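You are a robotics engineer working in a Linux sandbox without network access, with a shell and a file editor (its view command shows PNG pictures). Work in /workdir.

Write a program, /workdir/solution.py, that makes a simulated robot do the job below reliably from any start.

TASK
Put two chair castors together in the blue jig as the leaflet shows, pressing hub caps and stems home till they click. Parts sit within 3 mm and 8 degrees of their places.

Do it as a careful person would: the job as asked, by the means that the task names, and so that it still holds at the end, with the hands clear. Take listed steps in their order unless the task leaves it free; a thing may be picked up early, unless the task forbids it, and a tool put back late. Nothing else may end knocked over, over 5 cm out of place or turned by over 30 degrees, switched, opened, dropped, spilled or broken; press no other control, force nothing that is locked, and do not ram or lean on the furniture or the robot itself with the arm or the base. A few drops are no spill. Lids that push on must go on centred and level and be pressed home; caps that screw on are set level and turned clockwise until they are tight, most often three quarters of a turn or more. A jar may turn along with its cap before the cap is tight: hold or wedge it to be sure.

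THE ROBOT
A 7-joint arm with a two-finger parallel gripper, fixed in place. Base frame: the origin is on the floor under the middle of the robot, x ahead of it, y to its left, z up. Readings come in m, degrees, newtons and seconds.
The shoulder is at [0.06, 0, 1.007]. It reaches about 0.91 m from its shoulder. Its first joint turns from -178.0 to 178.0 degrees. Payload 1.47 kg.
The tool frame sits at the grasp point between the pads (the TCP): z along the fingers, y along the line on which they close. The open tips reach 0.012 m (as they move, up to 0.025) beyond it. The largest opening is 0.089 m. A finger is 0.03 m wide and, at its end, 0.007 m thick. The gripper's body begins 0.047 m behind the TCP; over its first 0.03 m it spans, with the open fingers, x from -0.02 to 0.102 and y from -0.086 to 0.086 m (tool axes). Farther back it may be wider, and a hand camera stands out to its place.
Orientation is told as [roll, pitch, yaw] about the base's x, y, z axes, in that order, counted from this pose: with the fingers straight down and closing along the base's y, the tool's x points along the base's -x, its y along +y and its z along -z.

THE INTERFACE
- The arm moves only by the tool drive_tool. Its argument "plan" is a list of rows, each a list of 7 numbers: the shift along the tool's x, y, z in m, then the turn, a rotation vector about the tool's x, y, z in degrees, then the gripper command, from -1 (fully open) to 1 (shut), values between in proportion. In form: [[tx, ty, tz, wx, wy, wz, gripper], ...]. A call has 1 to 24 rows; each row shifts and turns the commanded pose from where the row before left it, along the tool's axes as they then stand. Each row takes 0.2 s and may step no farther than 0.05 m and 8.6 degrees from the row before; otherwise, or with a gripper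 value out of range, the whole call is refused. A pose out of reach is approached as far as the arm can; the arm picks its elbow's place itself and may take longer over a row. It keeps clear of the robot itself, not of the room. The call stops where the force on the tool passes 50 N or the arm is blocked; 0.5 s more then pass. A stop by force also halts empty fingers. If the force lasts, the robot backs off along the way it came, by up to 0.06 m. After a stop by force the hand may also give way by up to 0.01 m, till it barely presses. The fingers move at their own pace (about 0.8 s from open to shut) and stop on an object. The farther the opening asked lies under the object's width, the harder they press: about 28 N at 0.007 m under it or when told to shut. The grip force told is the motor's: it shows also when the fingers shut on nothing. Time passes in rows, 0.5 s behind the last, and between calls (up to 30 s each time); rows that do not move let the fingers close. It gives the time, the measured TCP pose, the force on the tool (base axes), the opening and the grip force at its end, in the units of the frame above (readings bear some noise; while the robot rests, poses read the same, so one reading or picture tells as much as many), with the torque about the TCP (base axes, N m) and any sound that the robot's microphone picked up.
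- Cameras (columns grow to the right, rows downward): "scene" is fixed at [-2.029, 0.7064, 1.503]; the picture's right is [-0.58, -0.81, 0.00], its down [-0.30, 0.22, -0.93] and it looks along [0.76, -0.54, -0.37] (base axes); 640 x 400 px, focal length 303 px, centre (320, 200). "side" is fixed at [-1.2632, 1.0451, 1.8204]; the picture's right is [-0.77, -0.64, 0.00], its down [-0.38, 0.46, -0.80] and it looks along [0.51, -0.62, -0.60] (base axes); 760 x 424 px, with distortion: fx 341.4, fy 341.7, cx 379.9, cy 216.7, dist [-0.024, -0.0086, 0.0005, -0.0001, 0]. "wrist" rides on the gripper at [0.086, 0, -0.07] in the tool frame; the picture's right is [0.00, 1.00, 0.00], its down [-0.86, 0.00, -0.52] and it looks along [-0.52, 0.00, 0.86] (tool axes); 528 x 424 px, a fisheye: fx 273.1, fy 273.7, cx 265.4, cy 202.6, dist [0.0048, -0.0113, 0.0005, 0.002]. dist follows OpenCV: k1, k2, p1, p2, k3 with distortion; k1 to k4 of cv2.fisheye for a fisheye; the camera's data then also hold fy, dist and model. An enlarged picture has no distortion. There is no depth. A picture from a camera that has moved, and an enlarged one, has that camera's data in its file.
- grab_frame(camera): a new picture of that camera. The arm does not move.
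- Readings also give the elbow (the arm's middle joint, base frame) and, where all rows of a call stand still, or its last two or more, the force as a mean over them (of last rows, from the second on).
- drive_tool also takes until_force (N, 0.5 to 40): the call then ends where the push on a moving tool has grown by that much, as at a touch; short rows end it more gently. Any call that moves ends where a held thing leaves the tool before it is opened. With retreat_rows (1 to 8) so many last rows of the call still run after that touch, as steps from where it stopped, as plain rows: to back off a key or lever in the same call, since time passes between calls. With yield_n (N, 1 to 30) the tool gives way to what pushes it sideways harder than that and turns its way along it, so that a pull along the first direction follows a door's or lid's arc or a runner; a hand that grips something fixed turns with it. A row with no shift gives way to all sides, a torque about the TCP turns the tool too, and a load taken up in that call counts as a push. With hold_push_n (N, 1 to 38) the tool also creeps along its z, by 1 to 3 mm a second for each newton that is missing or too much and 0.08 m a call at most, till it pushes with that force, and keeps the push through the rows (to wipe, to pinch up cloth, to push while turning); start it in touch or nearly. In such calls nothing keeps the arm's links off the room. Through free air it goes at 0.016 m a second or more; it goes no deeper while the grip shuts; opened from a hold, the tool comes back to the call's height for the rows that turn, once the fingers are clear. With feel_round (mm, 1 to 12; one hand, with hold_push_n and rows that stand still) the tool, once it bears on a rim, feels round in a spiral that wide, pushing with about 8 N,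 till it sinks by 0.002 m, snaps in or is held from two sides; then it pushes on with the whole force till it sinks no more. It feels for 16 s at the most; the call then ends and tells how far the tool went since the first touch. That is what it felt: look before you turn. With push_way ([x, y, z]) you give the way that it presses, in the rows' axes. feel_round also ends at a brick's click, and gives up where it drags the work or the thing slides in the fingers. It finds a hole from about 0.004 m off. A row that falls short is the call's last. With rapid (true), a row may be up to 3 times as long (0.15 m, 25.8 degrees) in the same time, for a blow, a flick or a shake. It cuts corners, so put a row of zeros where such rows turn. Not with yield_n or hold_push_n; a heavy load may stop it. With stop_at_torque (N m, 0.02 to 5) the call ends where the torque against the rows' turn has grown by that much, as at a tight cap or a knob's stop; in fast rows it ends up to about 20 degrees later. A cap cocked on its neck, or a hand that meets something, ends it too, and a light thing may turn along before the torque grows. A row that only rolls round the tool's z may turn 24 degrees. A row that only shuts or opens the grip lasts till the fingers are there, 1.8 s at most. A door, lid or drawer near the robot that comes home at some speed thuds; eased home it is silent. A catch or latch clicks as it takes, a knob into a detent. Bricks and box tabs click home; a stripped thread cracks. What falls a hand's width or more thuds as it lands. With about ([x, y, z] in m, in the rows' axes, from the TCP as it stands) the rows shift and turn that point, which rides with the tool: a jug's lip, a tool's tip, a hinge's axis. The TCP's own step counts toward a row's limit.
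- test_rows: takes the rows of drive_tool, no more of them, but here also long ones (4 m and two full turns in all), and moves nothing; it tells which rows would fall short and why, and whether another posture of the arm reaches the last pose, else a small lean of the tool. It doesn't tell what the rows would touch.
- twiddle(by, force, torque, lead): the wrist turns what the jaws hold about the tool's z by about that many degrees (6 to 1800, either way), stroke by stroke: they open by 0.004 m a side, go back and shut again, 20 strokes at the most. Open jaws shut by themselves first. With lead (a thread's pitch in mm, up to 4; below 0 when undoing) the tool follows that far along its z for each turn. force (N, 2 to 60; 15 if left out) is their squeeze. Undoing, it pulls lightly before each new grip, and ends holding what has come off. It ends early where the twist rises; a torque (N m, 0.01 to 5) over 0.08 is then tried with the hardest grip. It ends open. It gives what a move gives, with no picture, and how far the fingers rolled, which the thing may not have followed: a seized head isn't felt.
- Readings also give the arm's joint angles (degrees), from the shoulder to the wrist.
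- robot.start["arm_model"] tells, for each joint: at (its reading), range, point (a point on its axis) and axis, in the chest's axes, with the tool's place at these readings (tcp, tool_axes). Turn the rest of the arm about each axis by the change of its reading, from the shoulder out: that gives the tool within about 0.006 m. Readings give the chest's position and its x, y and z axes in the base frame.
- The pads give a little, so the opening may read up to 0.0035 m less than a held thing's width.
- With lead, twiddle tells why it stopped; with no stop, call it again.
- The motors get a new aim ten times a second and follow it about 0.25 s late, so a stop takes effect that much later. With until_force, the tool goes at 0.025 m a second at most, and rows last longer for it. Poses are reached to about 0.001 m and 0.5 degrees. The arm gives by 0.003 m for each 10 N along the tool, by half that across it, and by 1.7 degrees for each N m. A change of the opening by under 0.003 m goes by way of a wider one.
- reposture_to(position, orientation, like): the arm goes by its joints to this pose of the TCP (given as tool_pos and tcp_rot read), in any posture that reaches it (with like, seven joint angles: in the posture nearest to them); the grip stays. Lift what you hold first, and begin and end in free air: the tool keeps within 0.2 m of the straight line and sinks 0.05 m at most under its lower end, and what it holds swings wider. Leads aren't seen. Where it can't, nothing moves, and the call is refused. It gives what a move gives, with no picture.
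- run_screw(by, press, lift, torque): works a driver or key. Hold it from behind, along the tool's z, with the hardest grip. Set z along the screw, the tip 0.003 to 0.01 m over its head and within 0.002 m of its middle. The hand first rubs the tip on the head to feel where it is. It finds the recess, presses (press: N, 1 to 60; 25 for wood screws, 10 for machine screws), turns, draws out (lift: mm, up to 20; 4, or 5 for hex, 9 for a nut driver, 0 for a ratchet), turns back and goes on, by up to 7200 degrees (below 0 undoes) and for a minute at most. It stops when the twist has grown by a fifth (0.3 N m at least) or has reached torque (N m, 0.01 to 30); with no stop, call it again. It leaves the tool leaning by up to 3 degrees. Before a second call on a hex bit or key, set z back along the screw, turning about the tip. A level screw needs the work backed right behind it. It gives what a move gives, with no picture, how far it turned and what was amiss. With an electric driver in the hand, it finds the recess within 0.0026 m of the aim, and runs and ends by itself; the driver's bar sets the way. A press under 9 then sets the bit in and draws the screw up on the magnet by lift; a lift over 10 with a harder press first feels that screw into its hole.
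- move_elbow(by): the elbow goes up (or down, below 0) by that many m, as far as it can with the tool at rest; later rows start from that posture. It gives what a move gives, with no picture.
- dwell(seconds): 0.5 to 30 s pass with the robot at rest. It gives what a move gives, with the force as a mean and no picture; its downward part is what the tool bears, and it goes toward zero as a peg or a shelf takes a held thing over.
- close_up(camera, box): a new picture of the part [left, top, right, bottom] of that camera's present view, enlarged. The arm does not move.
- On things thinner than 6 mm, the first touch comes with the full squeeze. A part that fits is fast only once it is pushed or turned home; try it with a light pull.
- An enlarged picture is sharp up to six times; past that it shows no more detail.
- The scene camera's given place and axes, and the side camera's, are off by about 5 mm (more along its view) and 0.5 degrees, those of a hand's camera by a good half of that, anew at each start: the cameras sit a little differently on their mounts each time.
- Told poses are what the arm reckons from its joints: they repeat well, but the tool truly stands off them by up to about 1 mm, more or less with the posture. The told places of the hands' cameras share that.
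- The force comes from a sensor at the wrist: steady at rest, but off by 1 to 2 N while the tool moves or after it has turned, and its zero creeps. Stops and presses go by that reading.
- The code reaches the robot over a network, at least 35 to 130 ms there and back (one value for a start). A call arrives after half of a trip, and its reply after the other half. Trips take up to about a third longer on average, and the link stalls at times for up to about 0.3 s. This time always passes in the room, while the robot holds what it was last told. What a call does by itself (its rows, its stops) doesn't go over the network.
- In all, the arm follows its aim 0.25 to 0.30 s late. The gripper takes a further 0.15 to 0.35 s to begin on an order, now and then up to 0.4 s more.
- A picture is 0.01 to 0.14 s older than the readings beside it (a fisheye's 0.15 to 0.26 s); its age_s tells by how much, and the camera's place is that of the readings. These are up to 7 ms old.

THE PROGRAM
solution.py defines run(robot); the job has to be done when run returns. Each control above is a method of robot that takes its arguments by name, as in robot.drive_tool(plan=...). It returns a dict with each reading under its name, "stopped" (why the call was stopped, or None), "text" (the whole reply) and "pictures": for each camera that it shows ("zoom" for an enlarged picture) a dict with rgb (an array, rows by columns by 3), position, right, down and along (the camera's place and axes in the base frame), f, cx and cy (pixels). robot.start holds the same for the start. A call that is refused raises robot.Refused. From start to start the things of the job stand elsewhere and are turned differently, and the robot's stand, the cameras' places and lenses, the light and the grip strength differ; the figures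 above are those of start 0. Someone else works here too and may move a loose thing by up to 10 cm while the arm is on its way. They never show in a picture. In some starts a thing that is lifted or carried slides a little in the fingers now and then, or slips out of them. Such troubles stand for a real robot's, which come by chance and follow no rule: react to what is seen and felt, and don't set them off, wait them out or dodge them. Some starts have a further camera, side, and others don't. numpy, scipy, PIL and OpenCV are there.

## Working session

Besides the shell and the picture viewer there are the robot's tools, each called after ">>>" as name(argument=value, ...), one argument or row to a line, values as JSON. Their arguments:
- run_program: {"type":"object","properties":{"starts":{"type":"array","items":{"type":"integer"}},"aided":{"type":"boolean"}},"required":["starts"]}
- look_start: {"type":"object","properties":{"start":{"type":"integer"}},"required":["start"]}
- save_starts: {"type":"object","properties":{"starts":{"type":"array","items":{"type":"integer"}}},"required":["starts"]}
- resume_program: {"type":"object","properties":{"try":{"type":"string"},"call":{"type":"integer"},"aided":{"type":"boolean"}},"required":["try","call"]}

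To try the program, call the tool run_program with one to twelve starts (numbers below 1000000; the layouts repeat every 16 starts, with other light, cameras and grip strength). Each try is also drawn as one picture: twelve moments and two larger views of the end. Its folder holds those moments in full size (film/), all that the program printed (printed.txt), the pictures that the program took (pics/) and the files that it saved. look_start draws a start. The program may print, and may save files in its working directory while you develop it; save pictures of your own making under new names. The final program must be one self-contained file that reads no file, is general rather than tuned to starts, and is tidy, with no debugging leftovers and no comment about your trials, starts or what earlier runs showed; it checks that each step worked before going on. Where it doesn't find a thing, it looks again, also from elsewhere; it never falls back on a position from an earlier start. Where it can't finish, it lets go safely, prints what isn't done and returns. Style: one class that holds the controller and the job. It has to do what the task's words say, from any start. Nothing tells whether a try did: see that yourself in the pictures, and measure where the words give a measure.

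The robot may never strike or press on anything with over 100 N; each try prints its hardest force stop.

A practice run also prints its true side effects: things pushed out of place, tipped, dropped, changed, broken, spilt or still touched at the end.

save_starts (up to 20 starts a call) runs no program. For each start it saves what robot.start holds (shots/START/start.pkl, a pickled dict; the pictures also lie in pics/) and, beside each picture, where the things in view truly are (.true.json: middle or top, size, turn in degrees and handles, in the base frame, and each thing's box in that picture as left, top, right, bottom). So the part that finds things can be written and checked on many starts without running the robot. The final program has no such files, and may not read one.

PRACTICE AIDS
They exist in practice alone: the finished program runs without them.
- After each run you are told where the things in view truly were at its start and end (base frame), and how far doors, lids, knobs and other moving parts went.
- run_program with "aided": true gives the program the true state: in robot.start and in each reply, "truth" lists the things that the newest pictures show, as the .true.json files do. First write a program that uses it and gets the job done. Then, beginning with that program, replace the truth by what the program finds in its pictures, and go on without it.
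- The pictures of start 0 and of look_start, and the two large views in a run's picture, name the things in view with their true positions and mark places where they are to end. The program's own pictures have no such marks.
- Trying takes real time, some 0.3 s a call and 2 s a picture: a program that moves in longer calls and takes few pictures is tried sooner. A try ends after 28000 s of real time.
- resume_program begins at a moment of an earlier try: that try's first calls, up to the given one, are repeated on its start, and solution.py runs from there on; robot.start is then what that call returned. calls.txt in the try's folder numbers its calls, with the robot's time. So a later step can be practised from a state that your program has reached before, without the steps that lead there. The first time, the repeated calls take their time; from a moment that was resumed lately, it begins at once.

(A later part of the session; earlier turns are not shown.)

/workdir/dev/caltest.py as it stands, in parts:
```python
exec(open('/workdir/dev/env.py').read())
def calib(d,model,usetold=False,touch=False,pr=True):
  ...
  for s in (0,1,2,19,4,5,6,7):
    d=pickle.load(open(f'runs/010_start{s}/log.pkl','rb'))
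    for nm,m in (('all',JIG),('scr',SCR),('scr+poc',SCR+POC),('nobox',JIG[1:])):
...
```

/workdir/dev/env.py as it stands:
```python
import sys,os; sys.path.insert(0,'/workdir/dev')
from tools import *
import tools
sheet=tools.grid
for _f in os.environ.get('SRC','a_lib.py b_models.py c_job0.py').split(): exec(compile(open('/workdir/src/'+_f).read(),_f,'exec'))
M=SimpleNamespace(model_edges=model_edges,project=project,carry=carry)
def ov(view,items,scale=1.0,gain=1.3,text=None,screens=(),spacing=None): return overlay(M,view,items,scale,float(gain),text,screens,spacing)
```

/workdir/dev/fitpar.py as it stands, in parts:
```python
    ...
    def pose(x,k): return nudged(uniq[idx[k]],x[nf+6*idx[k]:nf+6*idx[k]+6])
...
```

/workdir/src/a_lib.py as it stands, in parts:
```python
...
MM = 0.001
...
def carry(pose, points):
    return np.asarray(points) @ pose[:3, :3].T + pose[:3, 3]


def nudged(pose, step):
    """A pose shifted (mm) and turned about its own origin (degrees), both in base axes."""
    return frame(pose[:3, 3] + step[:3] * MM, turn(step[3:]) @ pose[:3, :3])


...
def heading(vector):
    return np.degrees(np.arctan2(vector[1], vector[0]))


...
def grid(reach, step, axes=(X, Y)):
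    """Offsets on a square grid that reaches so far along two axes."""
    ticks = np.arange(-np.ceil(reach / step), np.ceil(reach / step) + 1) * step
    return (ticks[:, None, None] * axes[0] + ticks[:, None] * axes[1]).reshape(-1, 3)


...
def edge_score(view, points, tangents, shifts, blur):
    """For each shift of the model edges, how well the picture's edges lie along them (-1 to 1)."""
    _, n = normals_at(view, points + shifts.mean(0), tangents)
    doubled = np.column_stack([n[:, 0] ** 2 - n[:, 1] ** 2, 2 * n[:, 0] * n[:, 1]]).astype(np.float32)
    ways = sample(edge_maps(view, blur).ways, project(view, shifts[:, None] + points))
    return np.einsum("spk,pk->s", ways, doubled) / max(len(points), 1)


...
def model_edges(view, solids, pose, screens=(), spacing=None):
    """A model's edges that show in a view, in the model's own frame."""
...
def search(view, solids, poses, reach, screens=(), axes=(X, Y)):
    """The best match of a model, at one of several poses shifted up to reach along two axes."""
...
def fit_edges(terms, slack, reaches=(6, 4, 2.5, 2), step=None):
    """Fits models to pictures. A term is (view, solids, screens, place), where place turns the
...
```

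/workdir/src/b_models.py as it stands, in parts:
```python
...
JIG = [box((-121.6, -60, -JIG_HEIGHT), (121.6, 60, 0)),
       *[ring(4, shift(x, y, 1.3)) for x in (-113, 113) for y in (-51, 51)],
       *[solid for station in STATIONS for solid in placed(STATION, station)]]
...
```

View /tmp/a.png

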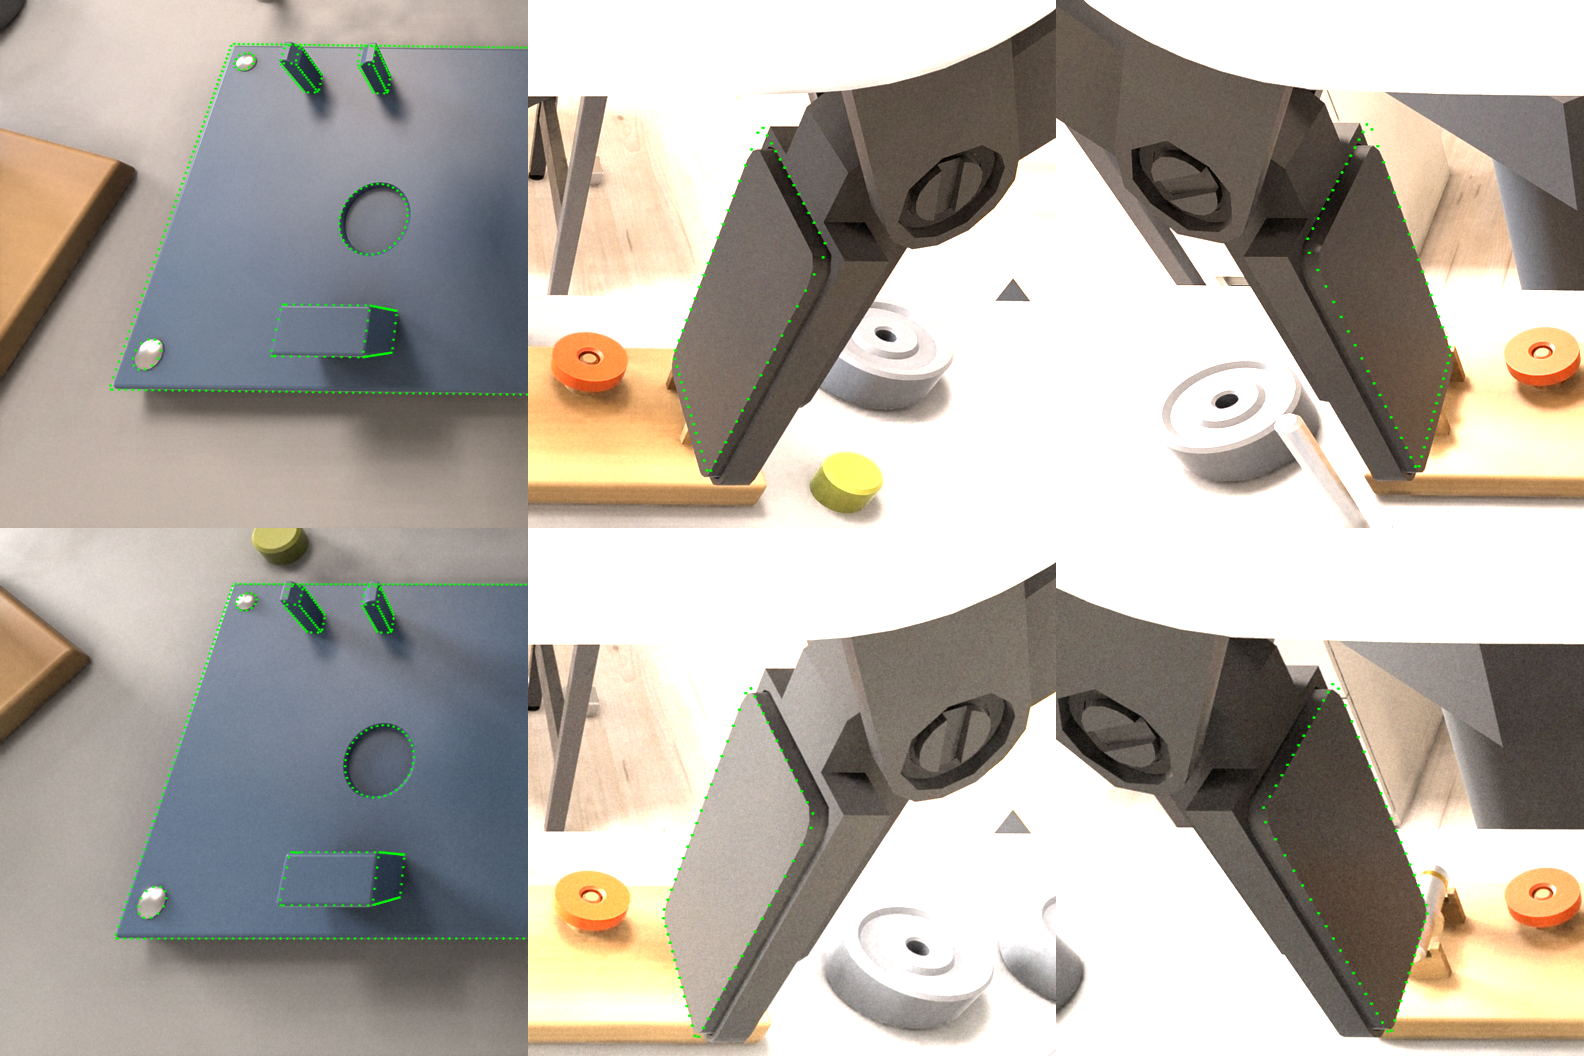

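```bash
cd /workdir; cat > /tmp/t.py <<'E'
exec(open('/workdir/dev/env.py').read())
MARKS=JIG[1:]
def cal2(d):
    S=d['sight']; j0=d['j0']
    pads=[(v,s,p) for v,s,p,_ in S[-2:]]; tool=pads[0][2]
    shifts=(grid(6*MM,0.4*MM)[:,None]+np.arange(-6,6.1,0.4)[:,None]*Z*MM).reshape(-1,3)
    score=0
    for v,s,p in pads:
        P,T=model_edges(v,s,tool,spacing=4*MM)
        score=score+edge_score(v,carry(tool,P),T@tool[:3,:3].T,shifts,2.0)
    step=np.zeros(12); step[:3]=-shifts[score.argmax()]@pads[0][0].pose[:3,:3]/MM
    def place(step, view, pose):
        camera = view.pose @ nudged(np.eye(4), step[:6])
        return view.pose @ inv(camera) @ (nudged(j0, step[6:]) if pose is None else pose)
    slack = np.array([3, 3, 3, 0.3, 0.3, 0.3, 9, 9, 9, 0.05, 0.05, 1])
    term=lambda v,s,p:(v,s,(),lambda st:place(st,v,p))
    terms=[term(*x) for x in pads]
    step,q=fit_edges(terms,slack,(6,4,3,2),step)
    v=S[5][0]
    got=[]
    for v,_,_,_ in S[:6]:
        p0=place(step,v,None); got.append((search(v,MARKS,[p0],8*MM)-p0)[:3,3]/MM)
    step[6:9]=np.median(got,0)
    terms+=[term(v,MARKS,None) for v,_,_,_ in S[:6]]
    step,q=fit_edges(terms,slack,(10,8,6,4,3,2,2),step)
    step,q2=fit_edges(terms[-2:],slack*np.r_[[1e-3]*6,[1]*6],(3,2),step) if 0 else (step,q)
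    J=nudged(j0,step[6:]); vs=[]
    for v,_,_,_ in S[4:6]:
        v=SimpleNamespace(**vars(v)); v.pose=v.pose@nudged(np.eye(4),step[:6]); vs.append(v)
    s2,_=fit_edges([(v,MARKS,(),lambda s:nudged(J,s)) for v in vs],[1,1,1,0,0,0.1],(3,2,2))
    return step,J,q,nudged(J,s2)
for s in (0,1,2,19,4,5,6,7):
    d=pickle.load(open(f'runs/010_start{s}/log.pkl','rb'))
    t=time.time(); st,J,q,J2=cal2(d)
    print(s,st[:6],*[np.array([J[:3,3]@U,J[:3,3]@V,J[2,3]-d['touch']])*1000 for J in (J,J2)],'%.2f'%heading(J[:3,0]),np.array(q),'%.1f'%(time.time()-t))
E
python /tmp/t.py
```

```text
0 [ 0.46  4.18  1.94 -0.12 -0.28  0.29] [-119.99  697.61    0.24] [-119.89  697.47    0.18] -44.99 [0.9  0.79 0.76 0.72 0.67 0.74 0.74 0.7 ] 1.2
1 [-1.08  2.58  0.05  0.08  0.02 -0.03] [-19.25 598.     0.32] [-19.07 597.96   0.24] -45.02 [0.91 0.73 0.63 0.63 0.63 0.75 0.72 0.68] 1.2
2 [-0.46  0.47  1.92  0.11 -0.12  0.06] [-170.34  598.05    0.46] [-169.95  597.72   -0.04] -44.98 [0.93 0.88 0.82 0.75 0.74 0.82 0.36 0.76] 1.3
19 [-1.24  4.16  1.84 -0.1  -0.21 -0.24] [-169.92  697.53   -1.43] [-169.92  697.58   -0.98] -44.94 [0.91 0.84 0.85 0.73 0.65 0.73 0.73 0.63] 1.2
4 [ 1.57 -2.36 -0.68  0.18  0.14  0.04] [-69.84 547.86   0.36] [-69.81 547.77   0.36] -45.01 [0.89 0.77 0.73 0.67 0.68 0.69 0.76 0.65] 1.3
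5 [-3.32  1.48  0.46  0.33  0.12  0.21] [-169.93  648.07    0.04] [-169.79  648.17    0.06] -44.98 [0.91 0.89 0.81 0.8  0.75 0.83 0.79 0.69] 1.2
6 [ 1.78 -1.15 -3.16 -0.11 -0.21 -0.12] [-119.31  698.7     0.65] [-119.23  698.83    0.25] -44.95 [0.92 0.86 0.81 0.75 0.76 0.8  0.8  0.71] 1.3
7 [ 1.69  1.49  1.02 -0.07 -0.03  0.26] [-69.32 697.49  -0.18] [-69.36 697.51  -0.12] -44.98 [0.91 0.69 0.61 0.53 0.56 0.69 0.7  0.57] 1.3
```

```bash
cd /workdir; ls; ls src dev runs; cat src/a_lib.py
```

```text
dev
pics
runs
shots
solution.py
src
start0
dev:
base.py
cal.pkl
caltest.py
e1.py
e2.py
e3.py
e4.py
env.py
fitpar.py
sheet.py
tools.py
v0.py
vis.py

runs:
002_start0
003_start0
005_start0
005_start4
005_start8
006_start0
006_start1
006_start14
006_start2
006_start4
006_start8
007_start0
007_start19
008_start0
009_start0
010_start0
010_start1
010_start19
010_start2
010_start4
010_start5
010_start6
010_start7

src:
a_lib.py
b_models.py
c_job0.py
x_ctl.py
x_gather.py
"""Puts two twin-wheel chair castors together in the blue jig.

Everything is found with the wrist camera, by fitting the edges of simple solid models to
enlarged pictures. Poses are 4x4 matrices in the base frame, lengths are in metres except
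in the model tables, and angles are in degrees.
"""
from types import SimpleNamespace

import cv2
import numpy as np
from numpy.linalg import inv, norm
from scipy.spatial.transform import Rotation

MM = 0.001
X, Y, Z = np.eye(3)
DOWN = np.diag([-1.0, 1.0, -1.0])  # the tool's axes at roll, pitch and yaw zero


# ---------------------------------------------------------------- frames

def turn(vector):
    return Rotation.from_rotvec(np.asarray(vector, float), degrees=True).as_matrix()


def rotation_vector(axes):
    return Rotation.from_matrix(axes).as_rotvec(degrees=True)


def frame(origin=(0, 0, 0), axes=np.eye(3)):
    pose = np.eye(4)
    pose[:3, :3], pose[:3, 3] = axes, origin
    return pose


def shift(x=0.0, y=0.0, z=0.0):
    """A plain shift, given in mm."""
    return frame(np.array([x, y, z]) * MM)


def spin(axis, angle):
    return frame(axes=turn(axis * angle))


def carry(pose, points):
    return np.asarray(points) @ pose[:3, :3].T + pose[:3, 3]


def nudged(pose, step):
    """A pose shifted (mm) and turned about its own origin (degrees), both in base axes."""
    return frame(pose[:3, 3] + step[:3] * MM, turn(step[3:]) @ pose[:3, :3])


def unit(vectors):
    return vectors / (norm(vectors, axis=-1, keepdims=True) + 1e-12)


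def angle_between(a, b):
    return np.degrees(np.arccos(np.clip(unit(a) @ unit(b), -1, 1)))


def heading(vector):
    return np.degrees(np.arctan2(vector[1], vector[0]))


def tool_frame(position, angles):
    return frame(position, Rotation.from_euler("xyz", angles, degrees=True).as_matrix() @ DOWN)


def grid(reach, step, axes=(X, Y)):
    """Offsets on a square grid that reaches so far along two axes."""
    ticks = np.arange(-np.ceil(reach / step), np.ceil(reach / step) + 1) * step
    return (ticks[:, None, None] * axes[0] + ticks[:, None] * axes[1]).reshape(-1, 3)


# ---------------------------------------------------------------- solids (sizes in mm)

def box(low, high):
    low, high = np.array(low) * MM, np.array(high) * MM
    return SimpleNamespace(pose=frame((low + high) / 2), half=np.abs(high - low) / 2, profile=None)


def lathe(profile, pose=np.eye(4), arc=None):
    """Solid of revolution about z; profile lists the (radius, z) corners of its section."""
    profile = np.array(profile, float)
    low = np.array([-profile[:, 0].max(), profile[:, 1].min()]) - 1
    size = np.array([profile[:, 0].max(), profile[:, 1].max()]) + 1 - low
    section = np.zeros(np.ceil(size[::-1] * 20).astype(int), np.uint8)
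    for mirror in (1, -1):
        corners = np.round((profile * [mirror, 1] - low) * 20).astype(np.int32)
        cv2.fillPoly(section, [corners], 1)
    field = (cv2.distanceTransform(1 - section, cv2.DIST_L2, 5)
             - cv2.distanceTransform(section, cv2.DIST_L2, 5)) * MM / 20
    return SimpleNamespace(pose=pose, profile=profile * MM, field=field, low=low * MM,
                           arc=None if arc is None else np.radians(arc))


def ring(radius, pose):
    """A bare circle, for a rim or a seam that shows in pictures."""
    return lathe([(0, 0), (radius, 0), (0, 0.01)], pose)


def placed(solids, pose):
    return [SimpleNamespace(**{**vars(s), "pose": pose @ s.pose}) for s in solids]


def distance(solids, points):
    """Distance of points from a set of solids, below zero inside them."""
    nearest = np.full(points.shape[:-1], np.inf)
    for s in solids:
        p = (points - s.pose[:3, 3]) @ s.pose[:3, :3]
        if s.profile is None:
            q = np.abs(p) - s.half
            d = norm(np.maximum(q, 0), axis=-1) + np.minimum(q.max(-1), 0)
        else:
            r = np.hypot(p[..., 0], p[..., 1])
            cell = (np.stack([r, p[..., 2]], -1) - s.low) * 20 / MM
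            index = np.clip(np.round(cell), 0, np.array(s.field.shape[::-1]) - 1)
            d = s.field[index[..., 1].astype(int), index[..., 0].astype(int)]
            d = d + norm(cell - index, axis=-1) * MM / 20
            if s.arc is not None:
                beyond = np.abs(np.arctan2(p[..., 1], p[..., 0]) - s.arc.mean()) - np.ptp(s.arc) / 2
                d = np.where(beyond > 0, np.hypot(np.maximum(d, 0), r * beyond), d)
        nearest = np.minimum(nearest, d)
    return nearest


def edges_of(solid, eye, spacing):
    """Points and tangents on a solid's creases and on its outline as seen from eye."""
    lines, points, tangents = [], [], []
    if solid.profile is None:
        for k in range(3):
            for a, b in ((1, 1), (1, -1), (-1, 1), (-1, -1)):
                lines.append([np.roll([end, a, b], k) * solid.half for end in (-1, 1)])
    else:
        eye = carry(inv(solid.pose), eye)
        first, last = (-np.pi, np.pi) if solid.arc is None else solid.arc
        for (r, z), (r2, z2) in zip(solid.profile, np.roll(solid.profile, -1, 0)):
            if r > 0:
                n = max(8, int(r * (last - first) / spacing))
                a = first + (np.arange(n) + 0.5) / n * (last - first)
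                points.append(np.column_stack([r * np.cos(a), r * np.sin(a), np.full(n, z)]))
                tangents.append(np.column_stack([-np.sin(a), np.cos(a), np.zeros(n)]))
            if min(r, r2) > 0 and abs(z2 - z) > 2 * spacing:
                angles = [] if solid.arc is None else list(solid.arc)
                ratio = (r + (eye[2] - z) * (r2 - r) / (z2 - z)) / (np.hypot(*eye[:2]) + 1e-9)
                if abs(ratio) < 1 and z2 > z:
                    both = np.arctan2(eye[1], eye[0]) + np.array([-1, 1]) * np.arccos(ratio)
                    angles += [a for a in (both + np.pi) % (2 * np.pi) - np.pi if first <= a <= last]
                lines += [[np.array([q * np.cos(a), q * np.sin(a), h]) for q, h in ((r, z), (r2, z2))]
                          for a in angles]
    for a, b in lines:
        n = int(norm(b - a) / spacing)
        points.append(a + (b - a) * ((np.arange(n) + 0.5) / max(n, 1))[:, None])
        tangents.append(np.tile(unit(b - a), (n, 1)))
    return carry(solid.pose, np.vstack(points)), np.vstack(tangents) @ solid.pose[:3, :3].T


def visible_edges(solids, eye, spacing, screens=()):
    """The edge points of solids that neither they nor the screens hide from eye."""
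    points, tangents = (np.vstack(a) for a in zip(*(edges_of(s, eye, spacing) for s in solids)))
    for blockers, steps, depth in ((solids, np.r_[0, np.geomspace(0.4, 70, 40)], -0.12),
                                   (screens, np.arange(1, 90, 2), 0)):
        rays = points[:, None] + unit(eye - points)[:, None] * steps[:, None] * MM
        seen = distance(blockers, rays).min(1, initial=np.inf) > depth * MM
        points, tangents = points[seen], tangents[seen]
    return points, tangents


# ---------------------------------------------------------------- pictures

def make_view(picture, pose):
    """A picture with its lens and its camera's pose (x right, y down, z along the view)."""
    return SimpleNamespace(
        rgb=picture.get("rgb"), pose=pose, maps={},
        focal=np.array([picture["f"], picture.get("fy", picture["f"])]),
        centre=np.array([picture["cx"], picture["cy"]]) - 0.5,
        fisheye=picture["dist"] if picture.get("model") == "fisheye" else None)


def project(view, points):
    p = (np.asarray(points) - view.pose[:3, 3]) @ view.pose[:3, :3]
    if view.fisheye is None:
        return p[..., :2] / np.maximum(p[..., 2:], 1e-3) * view.focal + view.centre
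    r = np.hypot(p[..., 0], p[..., 1]) + 1e-12
    angle = np.arctan2(r, p[..., 2])
    bent = angle * np.polyval([*view.fisheye[::-1], 1], angle ** 2)
    return p[..., :2] * (bent / r)[..., None] * view.focal + view.centre


def in_picture(view, pixels, margin=0):
    return ((pixels > margin) & (pixels < np.array(view.rgb.shape[1::-1]) - 1 - margin)).all(-1)


def pixel_size(view, point):
    return (point - view.pose[:3, 3]) @ view.pose[:3, 2] / view.focal[0]


def sample(image, pixels):
    """Interpolated values of an image at any array of pixels, zero outside it."""
    flat = pixels.reshape(-1, 2).astype(np.float32)
    padded = np.zeros((len(flat) // 1024 + 1, 1024, 2), np.float32)
    padded.reshape(-1, 2)[:len(flat)] = flat
    values = cv2.remap(image, padded, None, cv2.INTER_LINEAR)
    return values.reshape(-1, *image.shape[2:])[:len(flat)].reshape(pixels.shape[:-1] + image.shape[2:])


def log_colour(view, blur):
    """Brightness, redness and blueness of each pixel, on a log scale."""
    image = np.log(cv2.GaussianBlur(view.rgb.astype(np.float32), (0, 0), blur) + 12)
    grey = image.mean(-1, keepdims=True)
    return np.dstack([grey, (image - grey)[..., ::2]])


def edge_maps(view, blur):
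    """Colour gradients, their noise level, and edge directions as doubled angles."""
    if blur not in view.maps:
        image = log_colour(view, blur)
        gx, gy = (cv2.Sobel(image, cv2.CV_32F, *d, ksize=1) / 2 for d in ((1, 0), (0, 1)))
        xx, yy, xy = (gx * gx).sum(-1), (gy * gy).sum(-1), (gx * gy).sum(-1)
        noise = max(np.sqrt(np.median(xx + yy)), 0.002 / blur)
        ways = np.dstack([xx - yy, 2 * xy]) / (xx + yy + (3 * noise) ** 2)[..., None]
        view.maps[blur] = SimpleNamespace(gx=gx, gy=gy, noise=noise, ways=ways.astype(np.float32))
    return view.maps[blur]


def normals_at(view, points, tangents):
    pixels = project(view, points)
    along = unit(project(view, points + tangents * 0.1 * MM) - pixels)
    return pixels, np.stack([-along[..., 1], along[..., 0]], -1)


def edge_score(view, points, tangents, shifts, blur):
    """For each shift of the model edges, how well the picture's edges lie along them (-1 to 1)."""
    _, n = normals_at(view, points + shifts.mean(0), tangents)
    doubled = np.column_stack([n[:, 0] ** 2 - n[:, 1] ** 2, 2 * n[:, 0] * n[:, 1]]).astype(np.float32)
    ways = sample(edge_maps(view, blur).ways, project(view, shifts[:, None] + points))
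    return np.einsum("spk,pk->s", ways, doubled) / max(len(points), 1)


def nearest_edges(view, points, tangents, reach):
    """Across each model edge point, the picture's edge: its pixel, normal and weight."""
    maps = edge_maps(view, 1.0)
    pixels, normals = normals_at(view, points, tangents)
    steps = np.arange(-reach - 0.5, reach + 0.6, 0.5)
    strip = pixels[:, None] + normals[:, None] * steps[:, None]
    slope = 0
    for aside in (-1.5, 0, 1.5):
        at = strip + (normals[:, ::-1] * [aside, -aside])[:, None]
        slope = slope + sample(maps.gx, at) * normals[:, None, :1] + sample(maps.gy, at) * normals[:, None, 1:]
    strength = norm(slope, axis=-1) / 3 / maps.noise
    left, mid, right = strength[:, :-2], strength[:, 1:-1], strength[:, 2:]
    merit = np.sqrt(mid) * np.exp(-(steps[1:-1] / reach) ** 2) * ((mid > left) & (mid >= right))
    best = np.arange(len(points)), merit.argmax(1)
    left, mid, right = left[best], mid[best], right[best]
    offset = steps[1:-1][best[1]] + np.clip((left - right) / (left - 2 * mid + right - 1e-9), -1, 1) / 4
    weight = np.clip((mid - 1.5) / 3, 0, 1) * (merit[best] > 0) * in_picture(view, pixels, reach + 3)
    return pixels + normals * offset[:, None], normals, weight


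def model_edges(view, solids, pose, screens=(), spacing=None):
    """A model's edges that show in a view, in the model's own frame."""
    back = inv(pose)
    spacing = spacing or max(0.6 * MM, 4 * pixel_size(view, pose[:3, 3]))
    points, tangents = visible_edges(solids, carry(back, view.pose[:3, 3]), spacing, placed(screens, back))
    shown = in_picture(view, project(view, carry(pose, points)))
    return points[shown], tangents[shown]


def search(view, solids, poses, reach, screens=(), axes=(X, Y)):
    """The best match of a model, at one of several poses shifted up to reach along two axes."""
    size = pixel_size(view, poses[0][:3, 3])
    step = max(size * 1.5, reach / 20)
    blur = round(max(1.0, 0.7 * step / size), 1)
    shifts, best = grid(reach, step, axes), (-np.inf, None)
    for pose in poses:
        points, tangents = model_edges(view, solids, pose, screens, max(1.5 * MM, 5 * size))
        scores = edge_score(view, carry(pose, points), tangents @ pose[:3, :3].T, shifts, blur)
        if scores.max() > best[0]:
            best = (scores.max(), frame(shifts[scores.argmax()]) @ pose)
    return best[1]


def fit_edges(terms, slack, reaches=(6, 4, 2.5, 2), step=None):
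    """Fits models to pictures. A term is (view, solids, screens, place), where place turns the
    unknowns into the model's pose; slack tells how far each unknown may be from zero.

    Returns the unknowns and, for each term, the share of its edges that the picture bears out."""
    slack = np.maximum(np.array(slack, float), 1e-3)
    step = np.zeros(len(slack)) if step is None else step
    edges = [model_edges(view, solids, place(step), screens) for view, solids, screens, place in terms]

    def misses(step):
        return [((project(view, carry(place(step), points)) - pixels) * normals).sum(1)
                for (view, _, _, place), (points, _), (pixels, normals, _) in zip(terms, edges, found)]

    for reach in reaches:
        found = [nearest_edges(view, carry(place(step), points), tangents @ place(step)[:3, :3].T, reach)
                 for (view, _, _, place), (points, tangents) in zip(terms, edges)]
        weight = np.concatenate([f[2] for f in found])
        miss = np.concatenate(misses(step))
        slopes = np.column_stack([(np.concatenate(misses(step + d)) - miss) / 0.01
                                  for d in np.eye(len(step)) * 0.01])
        for _ in range(5):
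            w = 0.1 * weight / (1 + (miss / (0.3 * reach)) ** 2) ** 2
            change = -np.linalg.solve(slopes.T * w @ slopes + np.diag(slack ** -2),
                                      slopes.T @ (w * miss) + step / slack ** 2)
            step, miss = step + change, miss + slopes @ change
    return step, [np.sum(f[2] * (np.abs(m) < 1.2)) / max(len(m), 30) for f, m in zip(found, misses(step))]


def refine(view, solids, pose, slack, screens=(), reaches=(6, 4, 2.5, 2)):
    """A model's pose fitted to one picture, and how well it fits (0 to 1)."""
    step, (quality,) = fit_edges([(view, solids, screens, lambda s: nudged(pose, s))], slack, reaches)
    return nudged(pose, step), quality
```

```bash
cd /workdir; cat src/b_models.py src/c_job0.py; cat dev/env.py; cat /tmp/t.py
```

```text
# ---------------------------------------------------------------- the hand

def finger_tip(gap):
    """How far the finger tips stand beyond the TCP at an opening (both in mm)."""
    return np.sqrt(55 ** 2 - (gap / 2 - 9) ** 2) - 30


def pad_face(gap, side):
    end = finger_tip(gap) - 1.45
    return [box((-14.6, side * gap / 2, end - 37.25), (14.6, side * (gap / 2 + 0.01), end))]


def fingers(gap):
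    tip = finger_tip(gap)
    return [box((-half, side * gap / 2, tip - top), (half, side * (gap / 2 + thick), tip - end))
            for side in (-1, 1)
            for half, thick, end, top in ((15, 7, 0, 12), (16, 12, 12, 36), (17, 22, 36, 75))]


PALM = [box((-20, -86, -77), (102, 86, -47)), box((-50, -60, -260), (105, 60, -77))]


# ---------------------------------------------------------------- the jig and the parts
# The jig's origin is the middle of its top; x runs along it and y from the posts to the backstops.

JIG_HEIGHT = 16
STATIONS = [shift(-70, 10), shift(50, 10)]
STATION = [box((-12, 28.5, 0), (11, 39.8, 36)), box((2, -55.5, 0), (7.5, -48, 25)),
           box((30, -55.5, 0), (35.5, -48, 25)), ring(11.9, np.eye(4))]
JIG = [box((-121.6, -60, -JIG_HEIGHT), (121.6, 60, 0)),
       *[ring(4, shift(x, y, 1.3)) for x in (-113, 113) for y in (-51, 51)],
       *[solid for station in STATIONS for solid in placed(STATION, station)]]

ALONG_Y = spin(X, -90)
SOCKET = shift(19.1, 0, 5.5) @ ALONG_Y
AXLE = [lathe([(0, 0), (10.2, 0), (11, 0.8), (11, 4), (4, 4), (4, 56.6), (2.8, 57.8), (0, 57.8)])]
WHEEL = [lathe([(4.25, 0), (26, 0), (27.5, 1.5), (27.5, 16.5), (26, 18), (23, 18), (21, 16), (14, 16),
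                (12, 18), (5.3, 18), (4.25, 17)])]
BODY = [lathe([(4.25, 0), (21, 0), (21, 5.8), (5.2, 5.8), (4.25, 4.8)]),
        lathe([(29, -8), (32.1, -8), (32.1, 18.8), (29, 18.8)], arc=(-40, 40)),
        lathe([(6.8, -57.8), (10.4, -57.8), (10.4, -30), (7.7, -27.2), (0, -27.2), (0, -38),
               (5.25, -38), (5.25, -56.4)], SOCKET),
        box((8.9, -28, 0.3), (28.9, 0, 5.5))]
DISC = [lathe([(4.25, 0), (15, 0), (15, 5), (5.3, 5), (4.25, 4)])]
CAP = [lathe([(0, 0), (11, 0), (11, 10.4), (9.5, 12), (0, 12)])]
STEM = [lathe([(0, -28), (4, -28), (5.55, -26.4), (5.55, -22.5), (5.55, -19.9), (5.55, -2.7), (8.1, -2.7),
               (8.1, 0), (5, 0), (5, 16.7), (3.8, 17.9), (0, 17.9)])]


class Stuck(Exception):
    """A step that could not be done."""


class CastorJob:
    def __init__(self, robot):
        self.robot = robot
        self.note(robot.start)
        self.command = -1.0
        self.lens = robot.start["pictures"]["wrist"]
        told = np.column_stack([self.lens[k] for k in ("right", "down", "along")])
        self.mount = inv(self.tool) @ frame(self.lens["position"], Rotation.from_matrix(told).as_matrix())
        model = robot.start["arm_model"]
        joints, hand_axis = np.array(model["point"]), np.array(model["axis"][6])
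        chest = frame(robot.start["chest position"], np.array(robot.start["chest axes"]).T)
        self.shoulder = carry(chest, joints[1])
        self.arm_length = norm(joints[3] - joints[1]) + norm(joints[4] - joints[3])
        hand = np.array(model["tcp"]) - joints[4]
        self.hand_length, self.wrist_offset = hand @ hand_axis, norm(np.cross(hand, hand_axis))

    # ------------------------------------------------------------ arm

    def note(self, reply):
        self.reply = reply
        self.tool = tool_frame(reply["tool_pos"], reply["tcp_rot"])
        self.gap = reply["finger_gap"] / MM
        return reply

    def spare_reach(self, pose):
        """How much farther the arm could stretch with the tool at this pose."""
        wrist = pose[:3, 3] - pose[:3, 2] * self.hand_length - self.shoulder
        along = wrist @ pose[:3, 2]
        return self.arm_length - np.hypot(along, norm(wrist - along * pose[:3, 2]) - self.wrist_offset)

    def coordinates(self, pose):
        """Position and angles of a tool pose, the yaw unwound as the last joint needs it."""
        angles = Rotation.from_matrix(pose[:3, :3] @ DOWN).as_euler("xyz", degrees=True)
        outward = heading(pose[:3, 3] - self.shoulder)
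        angles[2] = outward - (outward - angles[2]) % 360
        return np.r_[pose[:3, 3], angles]

    def move(self, goal, speed=0.2, settle=0, **options):
        """Drives the tool straight to a pose, easing in and out."""
        start, end = self.coordinates(self.tool), self.coordinates(goal)
        need = max(norm(end[:3] - start[:3]) / (speed * 0.2), np.abs(end[3:] - start[3:]).sum() / 8)
        count = int(np.ceil(need)) + (2 if need > 1 else 0)
        paces = np.minimum(np.minimum(np.arange(count), np.arange(count)[::-1]) + 1, 3)
        while count and need * paces.max() > paces.sum():
            paces = np.insert(paces, len(paces) // 2, paces.max())
        rows, last = [], self.tool
        for share in np.cumsum(paces) / paces.sum():
            step = inv(last) @ tool_frame(*np.split(start + share * (end - start), 2))
            way, swing = np.round(step[:3, 3], 3), np.round(rotation_vector(step[:3, :3]) * 2) / 2
            rows.append([*map(float, way), *map(float, swing), self.command])
            last = last @ frame(way, turn(swing))
        rows += [[0.0] * 6 + [self.command]] * settle
        for first in range(0, len(rows), 24):
            if self.note(self.robot.drive_tool(plan=rows[first:first + 24], **options))["stopped"]:
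                break
        return self.reply

    # ------------------------------------------------------------ camera

    def wide_view(self):
        return make_view(self.robot.grab_frame(camera="wrist")["pictures"]["wrist"],
                         self.tool @ self.mount)

    def zoom(self, point, radius):
        """An enlarged picture of what lies within radius of a point."""
        lens = make_view(self.lens, self.tool @ self.mount)
        size = np.array(lens.rgb.shape[1::-1])
        half = np.clip(lens.focal[0] * np.arctan(radius / norm(point - lens.pose[:3, 3])),
                       size[0] / 12, size[1] / 2)
        middle = np.clip(project(lens, point), half, size - half)
        reply = self.robot.close_up(camera="wrist", box=[int(x) for x in (*(middle - half), *(middle + half))])
        view = make_view(reply["pictures"]["zoom"], self.tool @ self.mount)
        view.told = {k: v for k, v in reply["pictures"]["zoom"].items() if k != "rgb"}; view.tool = self.tool
        return view

    def vantage(self, point, distance, yaw, above_middle=18):
        """A tool pose from which the camera sees a point clear of the fingers, leaning if it must."""
        sight = self.mount[:3, :3] @ turn(X * above_middle) @ Z
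        for lean in range(0, 60, 5):
            axes = turn(Z * yaw) @ turn(Y * lean) @ DOWN
            pose = frame(point - axes @ (sight * distance + self.mount[:3, 3]), axes)
            if self.spare_reach(pose) > 0.025:
                break
        return pose

    # ------------------------------------------------------------ the jig

    def sight_jig(self, view):
        """The pose that the jig would have if it were the largest blue patch in a wide view."""
        colour = log_colour(view, 1.0)
        blueness = colour[..., 2] - colour[..., 1]
        blue = (blueness > np.median(blueness[-30:, 200:330]) + 0.27).astype(np.float32)
        rays = grid(1.6, 0.008) - Z
        seen = sample(blue, project(view, view.pose[:3, 3] + rays)) > 0.5
        seen &= rays @ view.pose[:3, 2] > 0.45 * norm(rays, axis=1)
        mask = seen.reshape(int(np.sqrt(len(rays))), -1).astype(np.uint8)
        count, labels, stats, _ = cv2.connectedComponentsWithStats(
            cv2.morphologyEx(mask, cv2.MORPH_OPEN, np.ones((11, 11))))
        if count < 2:
            return None
        patch = rays[labels.ravel() == 1 + stats[1:, cv2.CC_STAT_AREA].argmax(), :2]
        middle, sides, yaw = cv2.minAreaRect(patch.astype(np.float32))
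        origin = view.pose[:3, 3] + np.r_[middle, -1] * 2 * JIG[0].half[0] / (max(sides) + 0.008)
        pose = frame(origin, turn(Z * (yaw + 90 * (sides[1] > sides[0]))))
        return pose if pose[:3, 1] @ (origin - self.shoulder) > 0 else pose @ spin(Z, 180)

    def match_jig(self, view, pose, reach):
        poses = [frame(pose[:3, 3] + unit(pose[:3, 3] - view.pose[:3, 3]) * deeper, pose[:3, :3]) @ spin(Z, yaw)
                 for deeper in (-reach, 0, reach) for yaw in (-1.5, 0, 1.5)]
        return refine(view, JIG, search(view, JIG, poses, reach), [9, 9, 9, 0, 0, 3], reaches=(10, 6, 4, 2.5, 2))

    def find_jig(self):
        """Comes over the jig at the height that the arm started from, looking round if need be."""
        height = self.tool[2, 3]
        sweeps = [frame(self.shoulder) @ spin(Z, a) @ frame(-self.shoulder) @ self.tool for a in (-35, 35, -70, 70)]
        for attempt in range(10):
            view = self.wide_view()
            pose = self.sight_jig(view)
            if pose is None or attempt % 3 == 2:
                self.move(sweeps[attempt % 4], settle=2)
                continue
            if attempt:
                self.jig, quality = self.match_jig(self.zoom(pose[:3, 3], 0.15), pose, 0.012)
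                if quality > 0.45:
                    return
            ray = pose[:3, 3] - view.pose[:3, 3]
            goal = self.vantage(view.pose[:3, 3] + ray * min(1, 0.36 / -ray[2]), min(-ray[2], 0.36),
                                heading(pose[:3, 0]) - 90)
            goal[2, 3] = height
            self.move(goal, settle=2)
        raise Stuck("the jig was not found")

    def calibrate(self):
        """Finds how the camera really sits, from the finger pads and from the jig seen from three sides."""
        told, sightings = self.mount, []
        self.yaw = heading(self.jig[:3, 0]) - 90
        for along, aside, span in ((-0.12, -45, 0.25), (0.12, 45, 0.25), (0, 0, 0.19)):
            self.move(self.vantage(carry(self.jig, X * along), span, self.yaw + aside), settle=2)
            for x in (-0.065, 0.065):
                view = self.zoom(carry(self.jig, X * x), 0.075)
                sightings.append((view, JIG, None, search(view, JIG, [self.jig], 8 * MM)))
        for side in (-1, 1):
            pad = pad_face(self.gap, side)
            view = self.zoom(carry(self.tool, pad[0].pose[:3, 3]), 0.03)
            seen = search(view, pad, [self.tool], 6 * MM, axes=view.pose[:3, :2].T)
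            sightings.append((view, pad, self.tool, seen))

        def place(step, view, pose):
            camera = view.pose @ nudged(np.eye(4), step[:6])
            return view.pose @ inv(camera) @ (nudged(self.jig, step[6:]) if pose is None else pose)

        def misfit(step):
            return np.concatenate([(place(step, view, pose) - seen)[:3, 3] / MM
                                   for view, _, pose, seen in sightings] + [step / slack])

        slack = np.array([3, 3, 3, 0.3, 0.3, 0.3, 9, 9, 9, 0.05, 0.05, 1])
        slopes = np.column_stack([(misfit(d) - misfit(0 * d)) / 0.01 for d in np.eye(12) * 0.01])
        step = -np.linalg.lstsq(slopes, misfit(np.zeros(12)), rcond=None)[0]
        terms = [(view, solids, (), lambda s, view=view, pose=pose: place(s, view, pose))
                 for view, solids, pose, _ in sightings]
        self.debug = (terms, step, sightings, self.jig)
        step, qualities = fit_edges(terms, slack, (12, 8, 6, 4, 3, 2, 2), step)
        print(step, np.round(qualities, 2))
        self.mount, self.jig = told @ nudged(np.eye(4), step[:6]), nudged(self.jig, step[6:])
        self.table = self.jig[2, 3] - JIG_HEIGHT * MM
import sys,os; sys.path.insert(0,'/workdir/dev')
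from tools import *
import tools
sheet=tools.grid
for _f in os.environ.get('SRC','a_lib.py b_models.py c_job0.py').split(): exec(compile(open('/workdir/src/'+_f).read(),_f,'exec'))
M=SimpleNamespace(model_edges=model_edges,project=project,carry=carry)
def ov(view,items,scale=1.0,gain=1.3,text=None,screens=(),spacing=None): return overlay(M,view,items,scale,float(gain),text,screens,spacing)
exec(open('/workdir/dev/env.py').read())
MARKS=JIG[1:]
def cal2(d):
    S=d['sight']; j0=d['j0']
    pads=[(v,s,p) for v,s,p,_ in S[-2:]]; tool=pads[0][2]
    shifts=(grid(6*MM,0.4*MM)[:,None]+np.arange(-6,6.1,0.4)[:,None]*Z*MM).reshape(-1,3)
    score=0
    for v,s,p in pads:
        P,T=model_edges(v,s,tool,spacing=4*MM)
        score=score+edge_score(v,carry(tool,P),T@tool[:3,:3].T,shifts,2.0)
    step=np.zeros(12); step[:3]=-shifts[score.argmax()]@pads[0][0].pose[:3,:3]/MM
    def place(step, view, pose):
        camera = view.pose @ nudged(np.eye(4), step[:6])
        return view.pose @ inv(camera) @ (nudged(j0, step[6:]) if pose is None else pose)
    slack = np.array([3, 3, 3, 0.3, 0.3, 0.3, 9, 9, 9, 0.05, 0.05, 1])
    term=lambda v,s,p:(v,s,(),lambda st:place(st,v,p))
    terms=[term(*x) for x in pads]
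    step,q=fit_edges(terms,slack,(6,4,3,2),step)
    v=S[5][0]
    got=[]
    for v,_,_,_ in S[:6]:
        p0=place(step,v,None); got.append((search(v,MARKS,[p0],8*MM)-p0)[:3,3]/MM)
    step[6:9]=np.median(got,0)
    terms+=[term(v,MARKS,None) for v,_,_,_ in S[:6]]
    step,q=fit_edges(terms,slack,(10,8,6,4,3,2,2),step)
    step,q2=fit_edges(terms[-2:],slack*np.r_[[1e-3]*6,[1]*6],(3,2),step) if 0 else (step,q)
    J=nudged(j0,step[6:]); vs=[]
    for v,_,_,_ in S[4:6]:
        v=SimpleNamespace(**vars(v)); v.pose=v.pose@nudged(np.eye(4),step[:6]); vs.append(v)
    s2,_=fit_edges([(v,MARKS,(),lambda s:nudged(J,s)) for v in vs],[1,1,1,0,0,0.1],(3,2,2))
    return step,J,q,nudged(J,s2)
for s in (0,1,2,19,4,5,6,7):
    d=pickle.load(open(f'runs/010_start{s}/log.pkl','rb'))
    t=time.time(); st,J,q,J2=cal2(d)
    print(s,st[:6],*[np.array([J[:3,3]@U,J[:3,3]@V,J[2,3]-d['touch']])*1000 for J in (J,J2)],'%.2f'%heading(J[:3,0]),np.array(q),'%.1f'%(time.time()-t))
```

```bash
cd /workdir; cat src/x_gather.py; cat dev/tools.py; cat /tmp/tab.py; ls start0/pics; cat start0/pics/000_wrist.true.json 2>/dev/null | head -50; ls shots/0/pics
```

```text
import pickle
np.set_printoptions(precision=2,suppress=True,linewidth=200)
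def run(robot):
    j=CastorJob(robot)
    j.find_jig(); j0=j.jig; m0=j.mount
    j.calibrate()
    U=np.array([1,-1,0])/2**.5; V=np.array([1,1,0])/2**.5
    j.command=1.0
    g=tool_frame(carry(j.jig,[0,-0.02,0.032]),[0,0,j.yaw]); j.move(shift(z=50)@g); j.move(g)
    e=(inv(g)@j.tool)[:3,3]*1000
    j.move(shift(z=-14)@g,speed=0.01,until_force=5); touch=j.tool[2,3]-finger_tip(0)*MM
    print('jig',np.array([j.jig[:3,3]@U,j.jig[:3,3]@V,j.jig[2,3],touch])*1000,round(heading(j.jig[:3,0]),2),e)
    j.move(shift(z=150)@g); j.command=-1.0
    tiles=[]
    for x,y in ((-0.3,-0.17),(-0.3,0.01),(-0.1,0.01),(0.1,0.01),(0.3,0.01),(0.3,-0.17),(0.1,-0.17),(-0.1,-0.17)):
        P=carry(j.jig,[x,y,-0.016])
        g=j.vantage(P,0.34,j.yaw)
        j.move(g,settle=2)
        v=j.zoom(P,0.14); tiles.append((P,v,j.wide_view()))
    for s in j.debug[2]: s[0].maps={}
    pickle.dump(dict(tiles=tiles,jig=j.jig,mount=j.mount,m0=m0,j0=j0,sight=j.debug[2],touch=touch),open('log.pkl','wb'))
import pickle,json,sys,time,glob
import numpy as np, cv2
from PIL import Image
sys.path.insert(0,'/workdir/dev')
np.set_printoptions(precision=2,suppress=True,linewidth=200)
U=np.array([1,-1,0])/2**.5; V=np.array([1,1,0])/2**.5
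def loadpic(path):
    d=json.load(open(path[:-4]+'.json')); d['rgb']=np.array(Image.open(path).convert('RGB'))
    for k in ('position','right','down','along','dist'):
        if k in d: d[k]=np.array(d[k])
    return d
def grid(ims,cols,out='/tmp/a.png',size=None):
    if size: ims=[cv2.resize(i,(size,int(size*i.shape[0]/i.shape[1])),interpolation=cv2.INTER_AREA) for i in ims]
    h=max(i.shape[0] for i in ims); w=max(i.shape[1] for i in ims)
    rows=(len(ims)+cols-1)//cols
    W=np.zeros((rows*h,cols*w,3),np.uint8)
    for k,i in enumerate(ims): W[k//cols*h:k//cols*h+i.shape[0],k%cols*w:k%cols*w+i.shape[1]]=i
    Image.fromarray(W).save(out)
def overlay(M,view,items,scale=1.5,gain=1.0,text=None,screens=(),spacing=None):
    im=cv2.resize(np.clip(view.rgb*gain,0,255).astype(np.uint8),None,fx=scale,fy=scale,interpolation=cv2.INTER_CUBIC)
    for solids,pose in items:
        p,t=M.model_edges(view,solids,pose,screens,spacing)
        for q in (M.project(view,M.carry(pose,p))+0.5)*scale-0.5:
            if abs(q).max()<5000: cv2.circle(im,(int(q[0]*16),int(q[1]*16)),10,(0,255,0),-1,cv2.LINE_AA,4)
    im=np.ascontiguousarray(im[::-1,::-1])
    if text: cv2.putText(im,text,(5,18),0,0.55,(255,0,0),2)
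    return im
import pickle,json,numpy as np
for s in range(16):
    T={}
    for c in ('wrist','side','scene'):
        t=json.load(open(f'shots/{s}/pics/000_{c}.true.json'))
        for x in t['things']: T[(x['name'],tuple(x['centre']))]=x
    a=np.radians(-45); u=np.array([np.cos(a),np.sin(a)]); v=np.array([-u[1],u[0]])
    print('start',s)
    for k in sorted(T):
        x=T[k]; c=np.array(x['centre'])
        print('   %-22s u %6.3f v %6.3f z %5.3f yaw %6.1f tilt %s'%(x['name'],c[:2]@u,c[:2]@v,c[2],x['yaw'],x['tilt']), x['size'], {a:b for a,b in x.items() if a not in('name','centre','size','yaw','tilt','foot_top_z','box')})
000_scene.json
000_scene.png
000_side.json
000_side.png
000_wrist.json
000_wrist.png
000_scene.json
000_scene.png
000_scene.true.json
000_side.json
000_side.png
000_side.true.json
000_wrist.json
000_wrist.png
000_wrist.true.json
```

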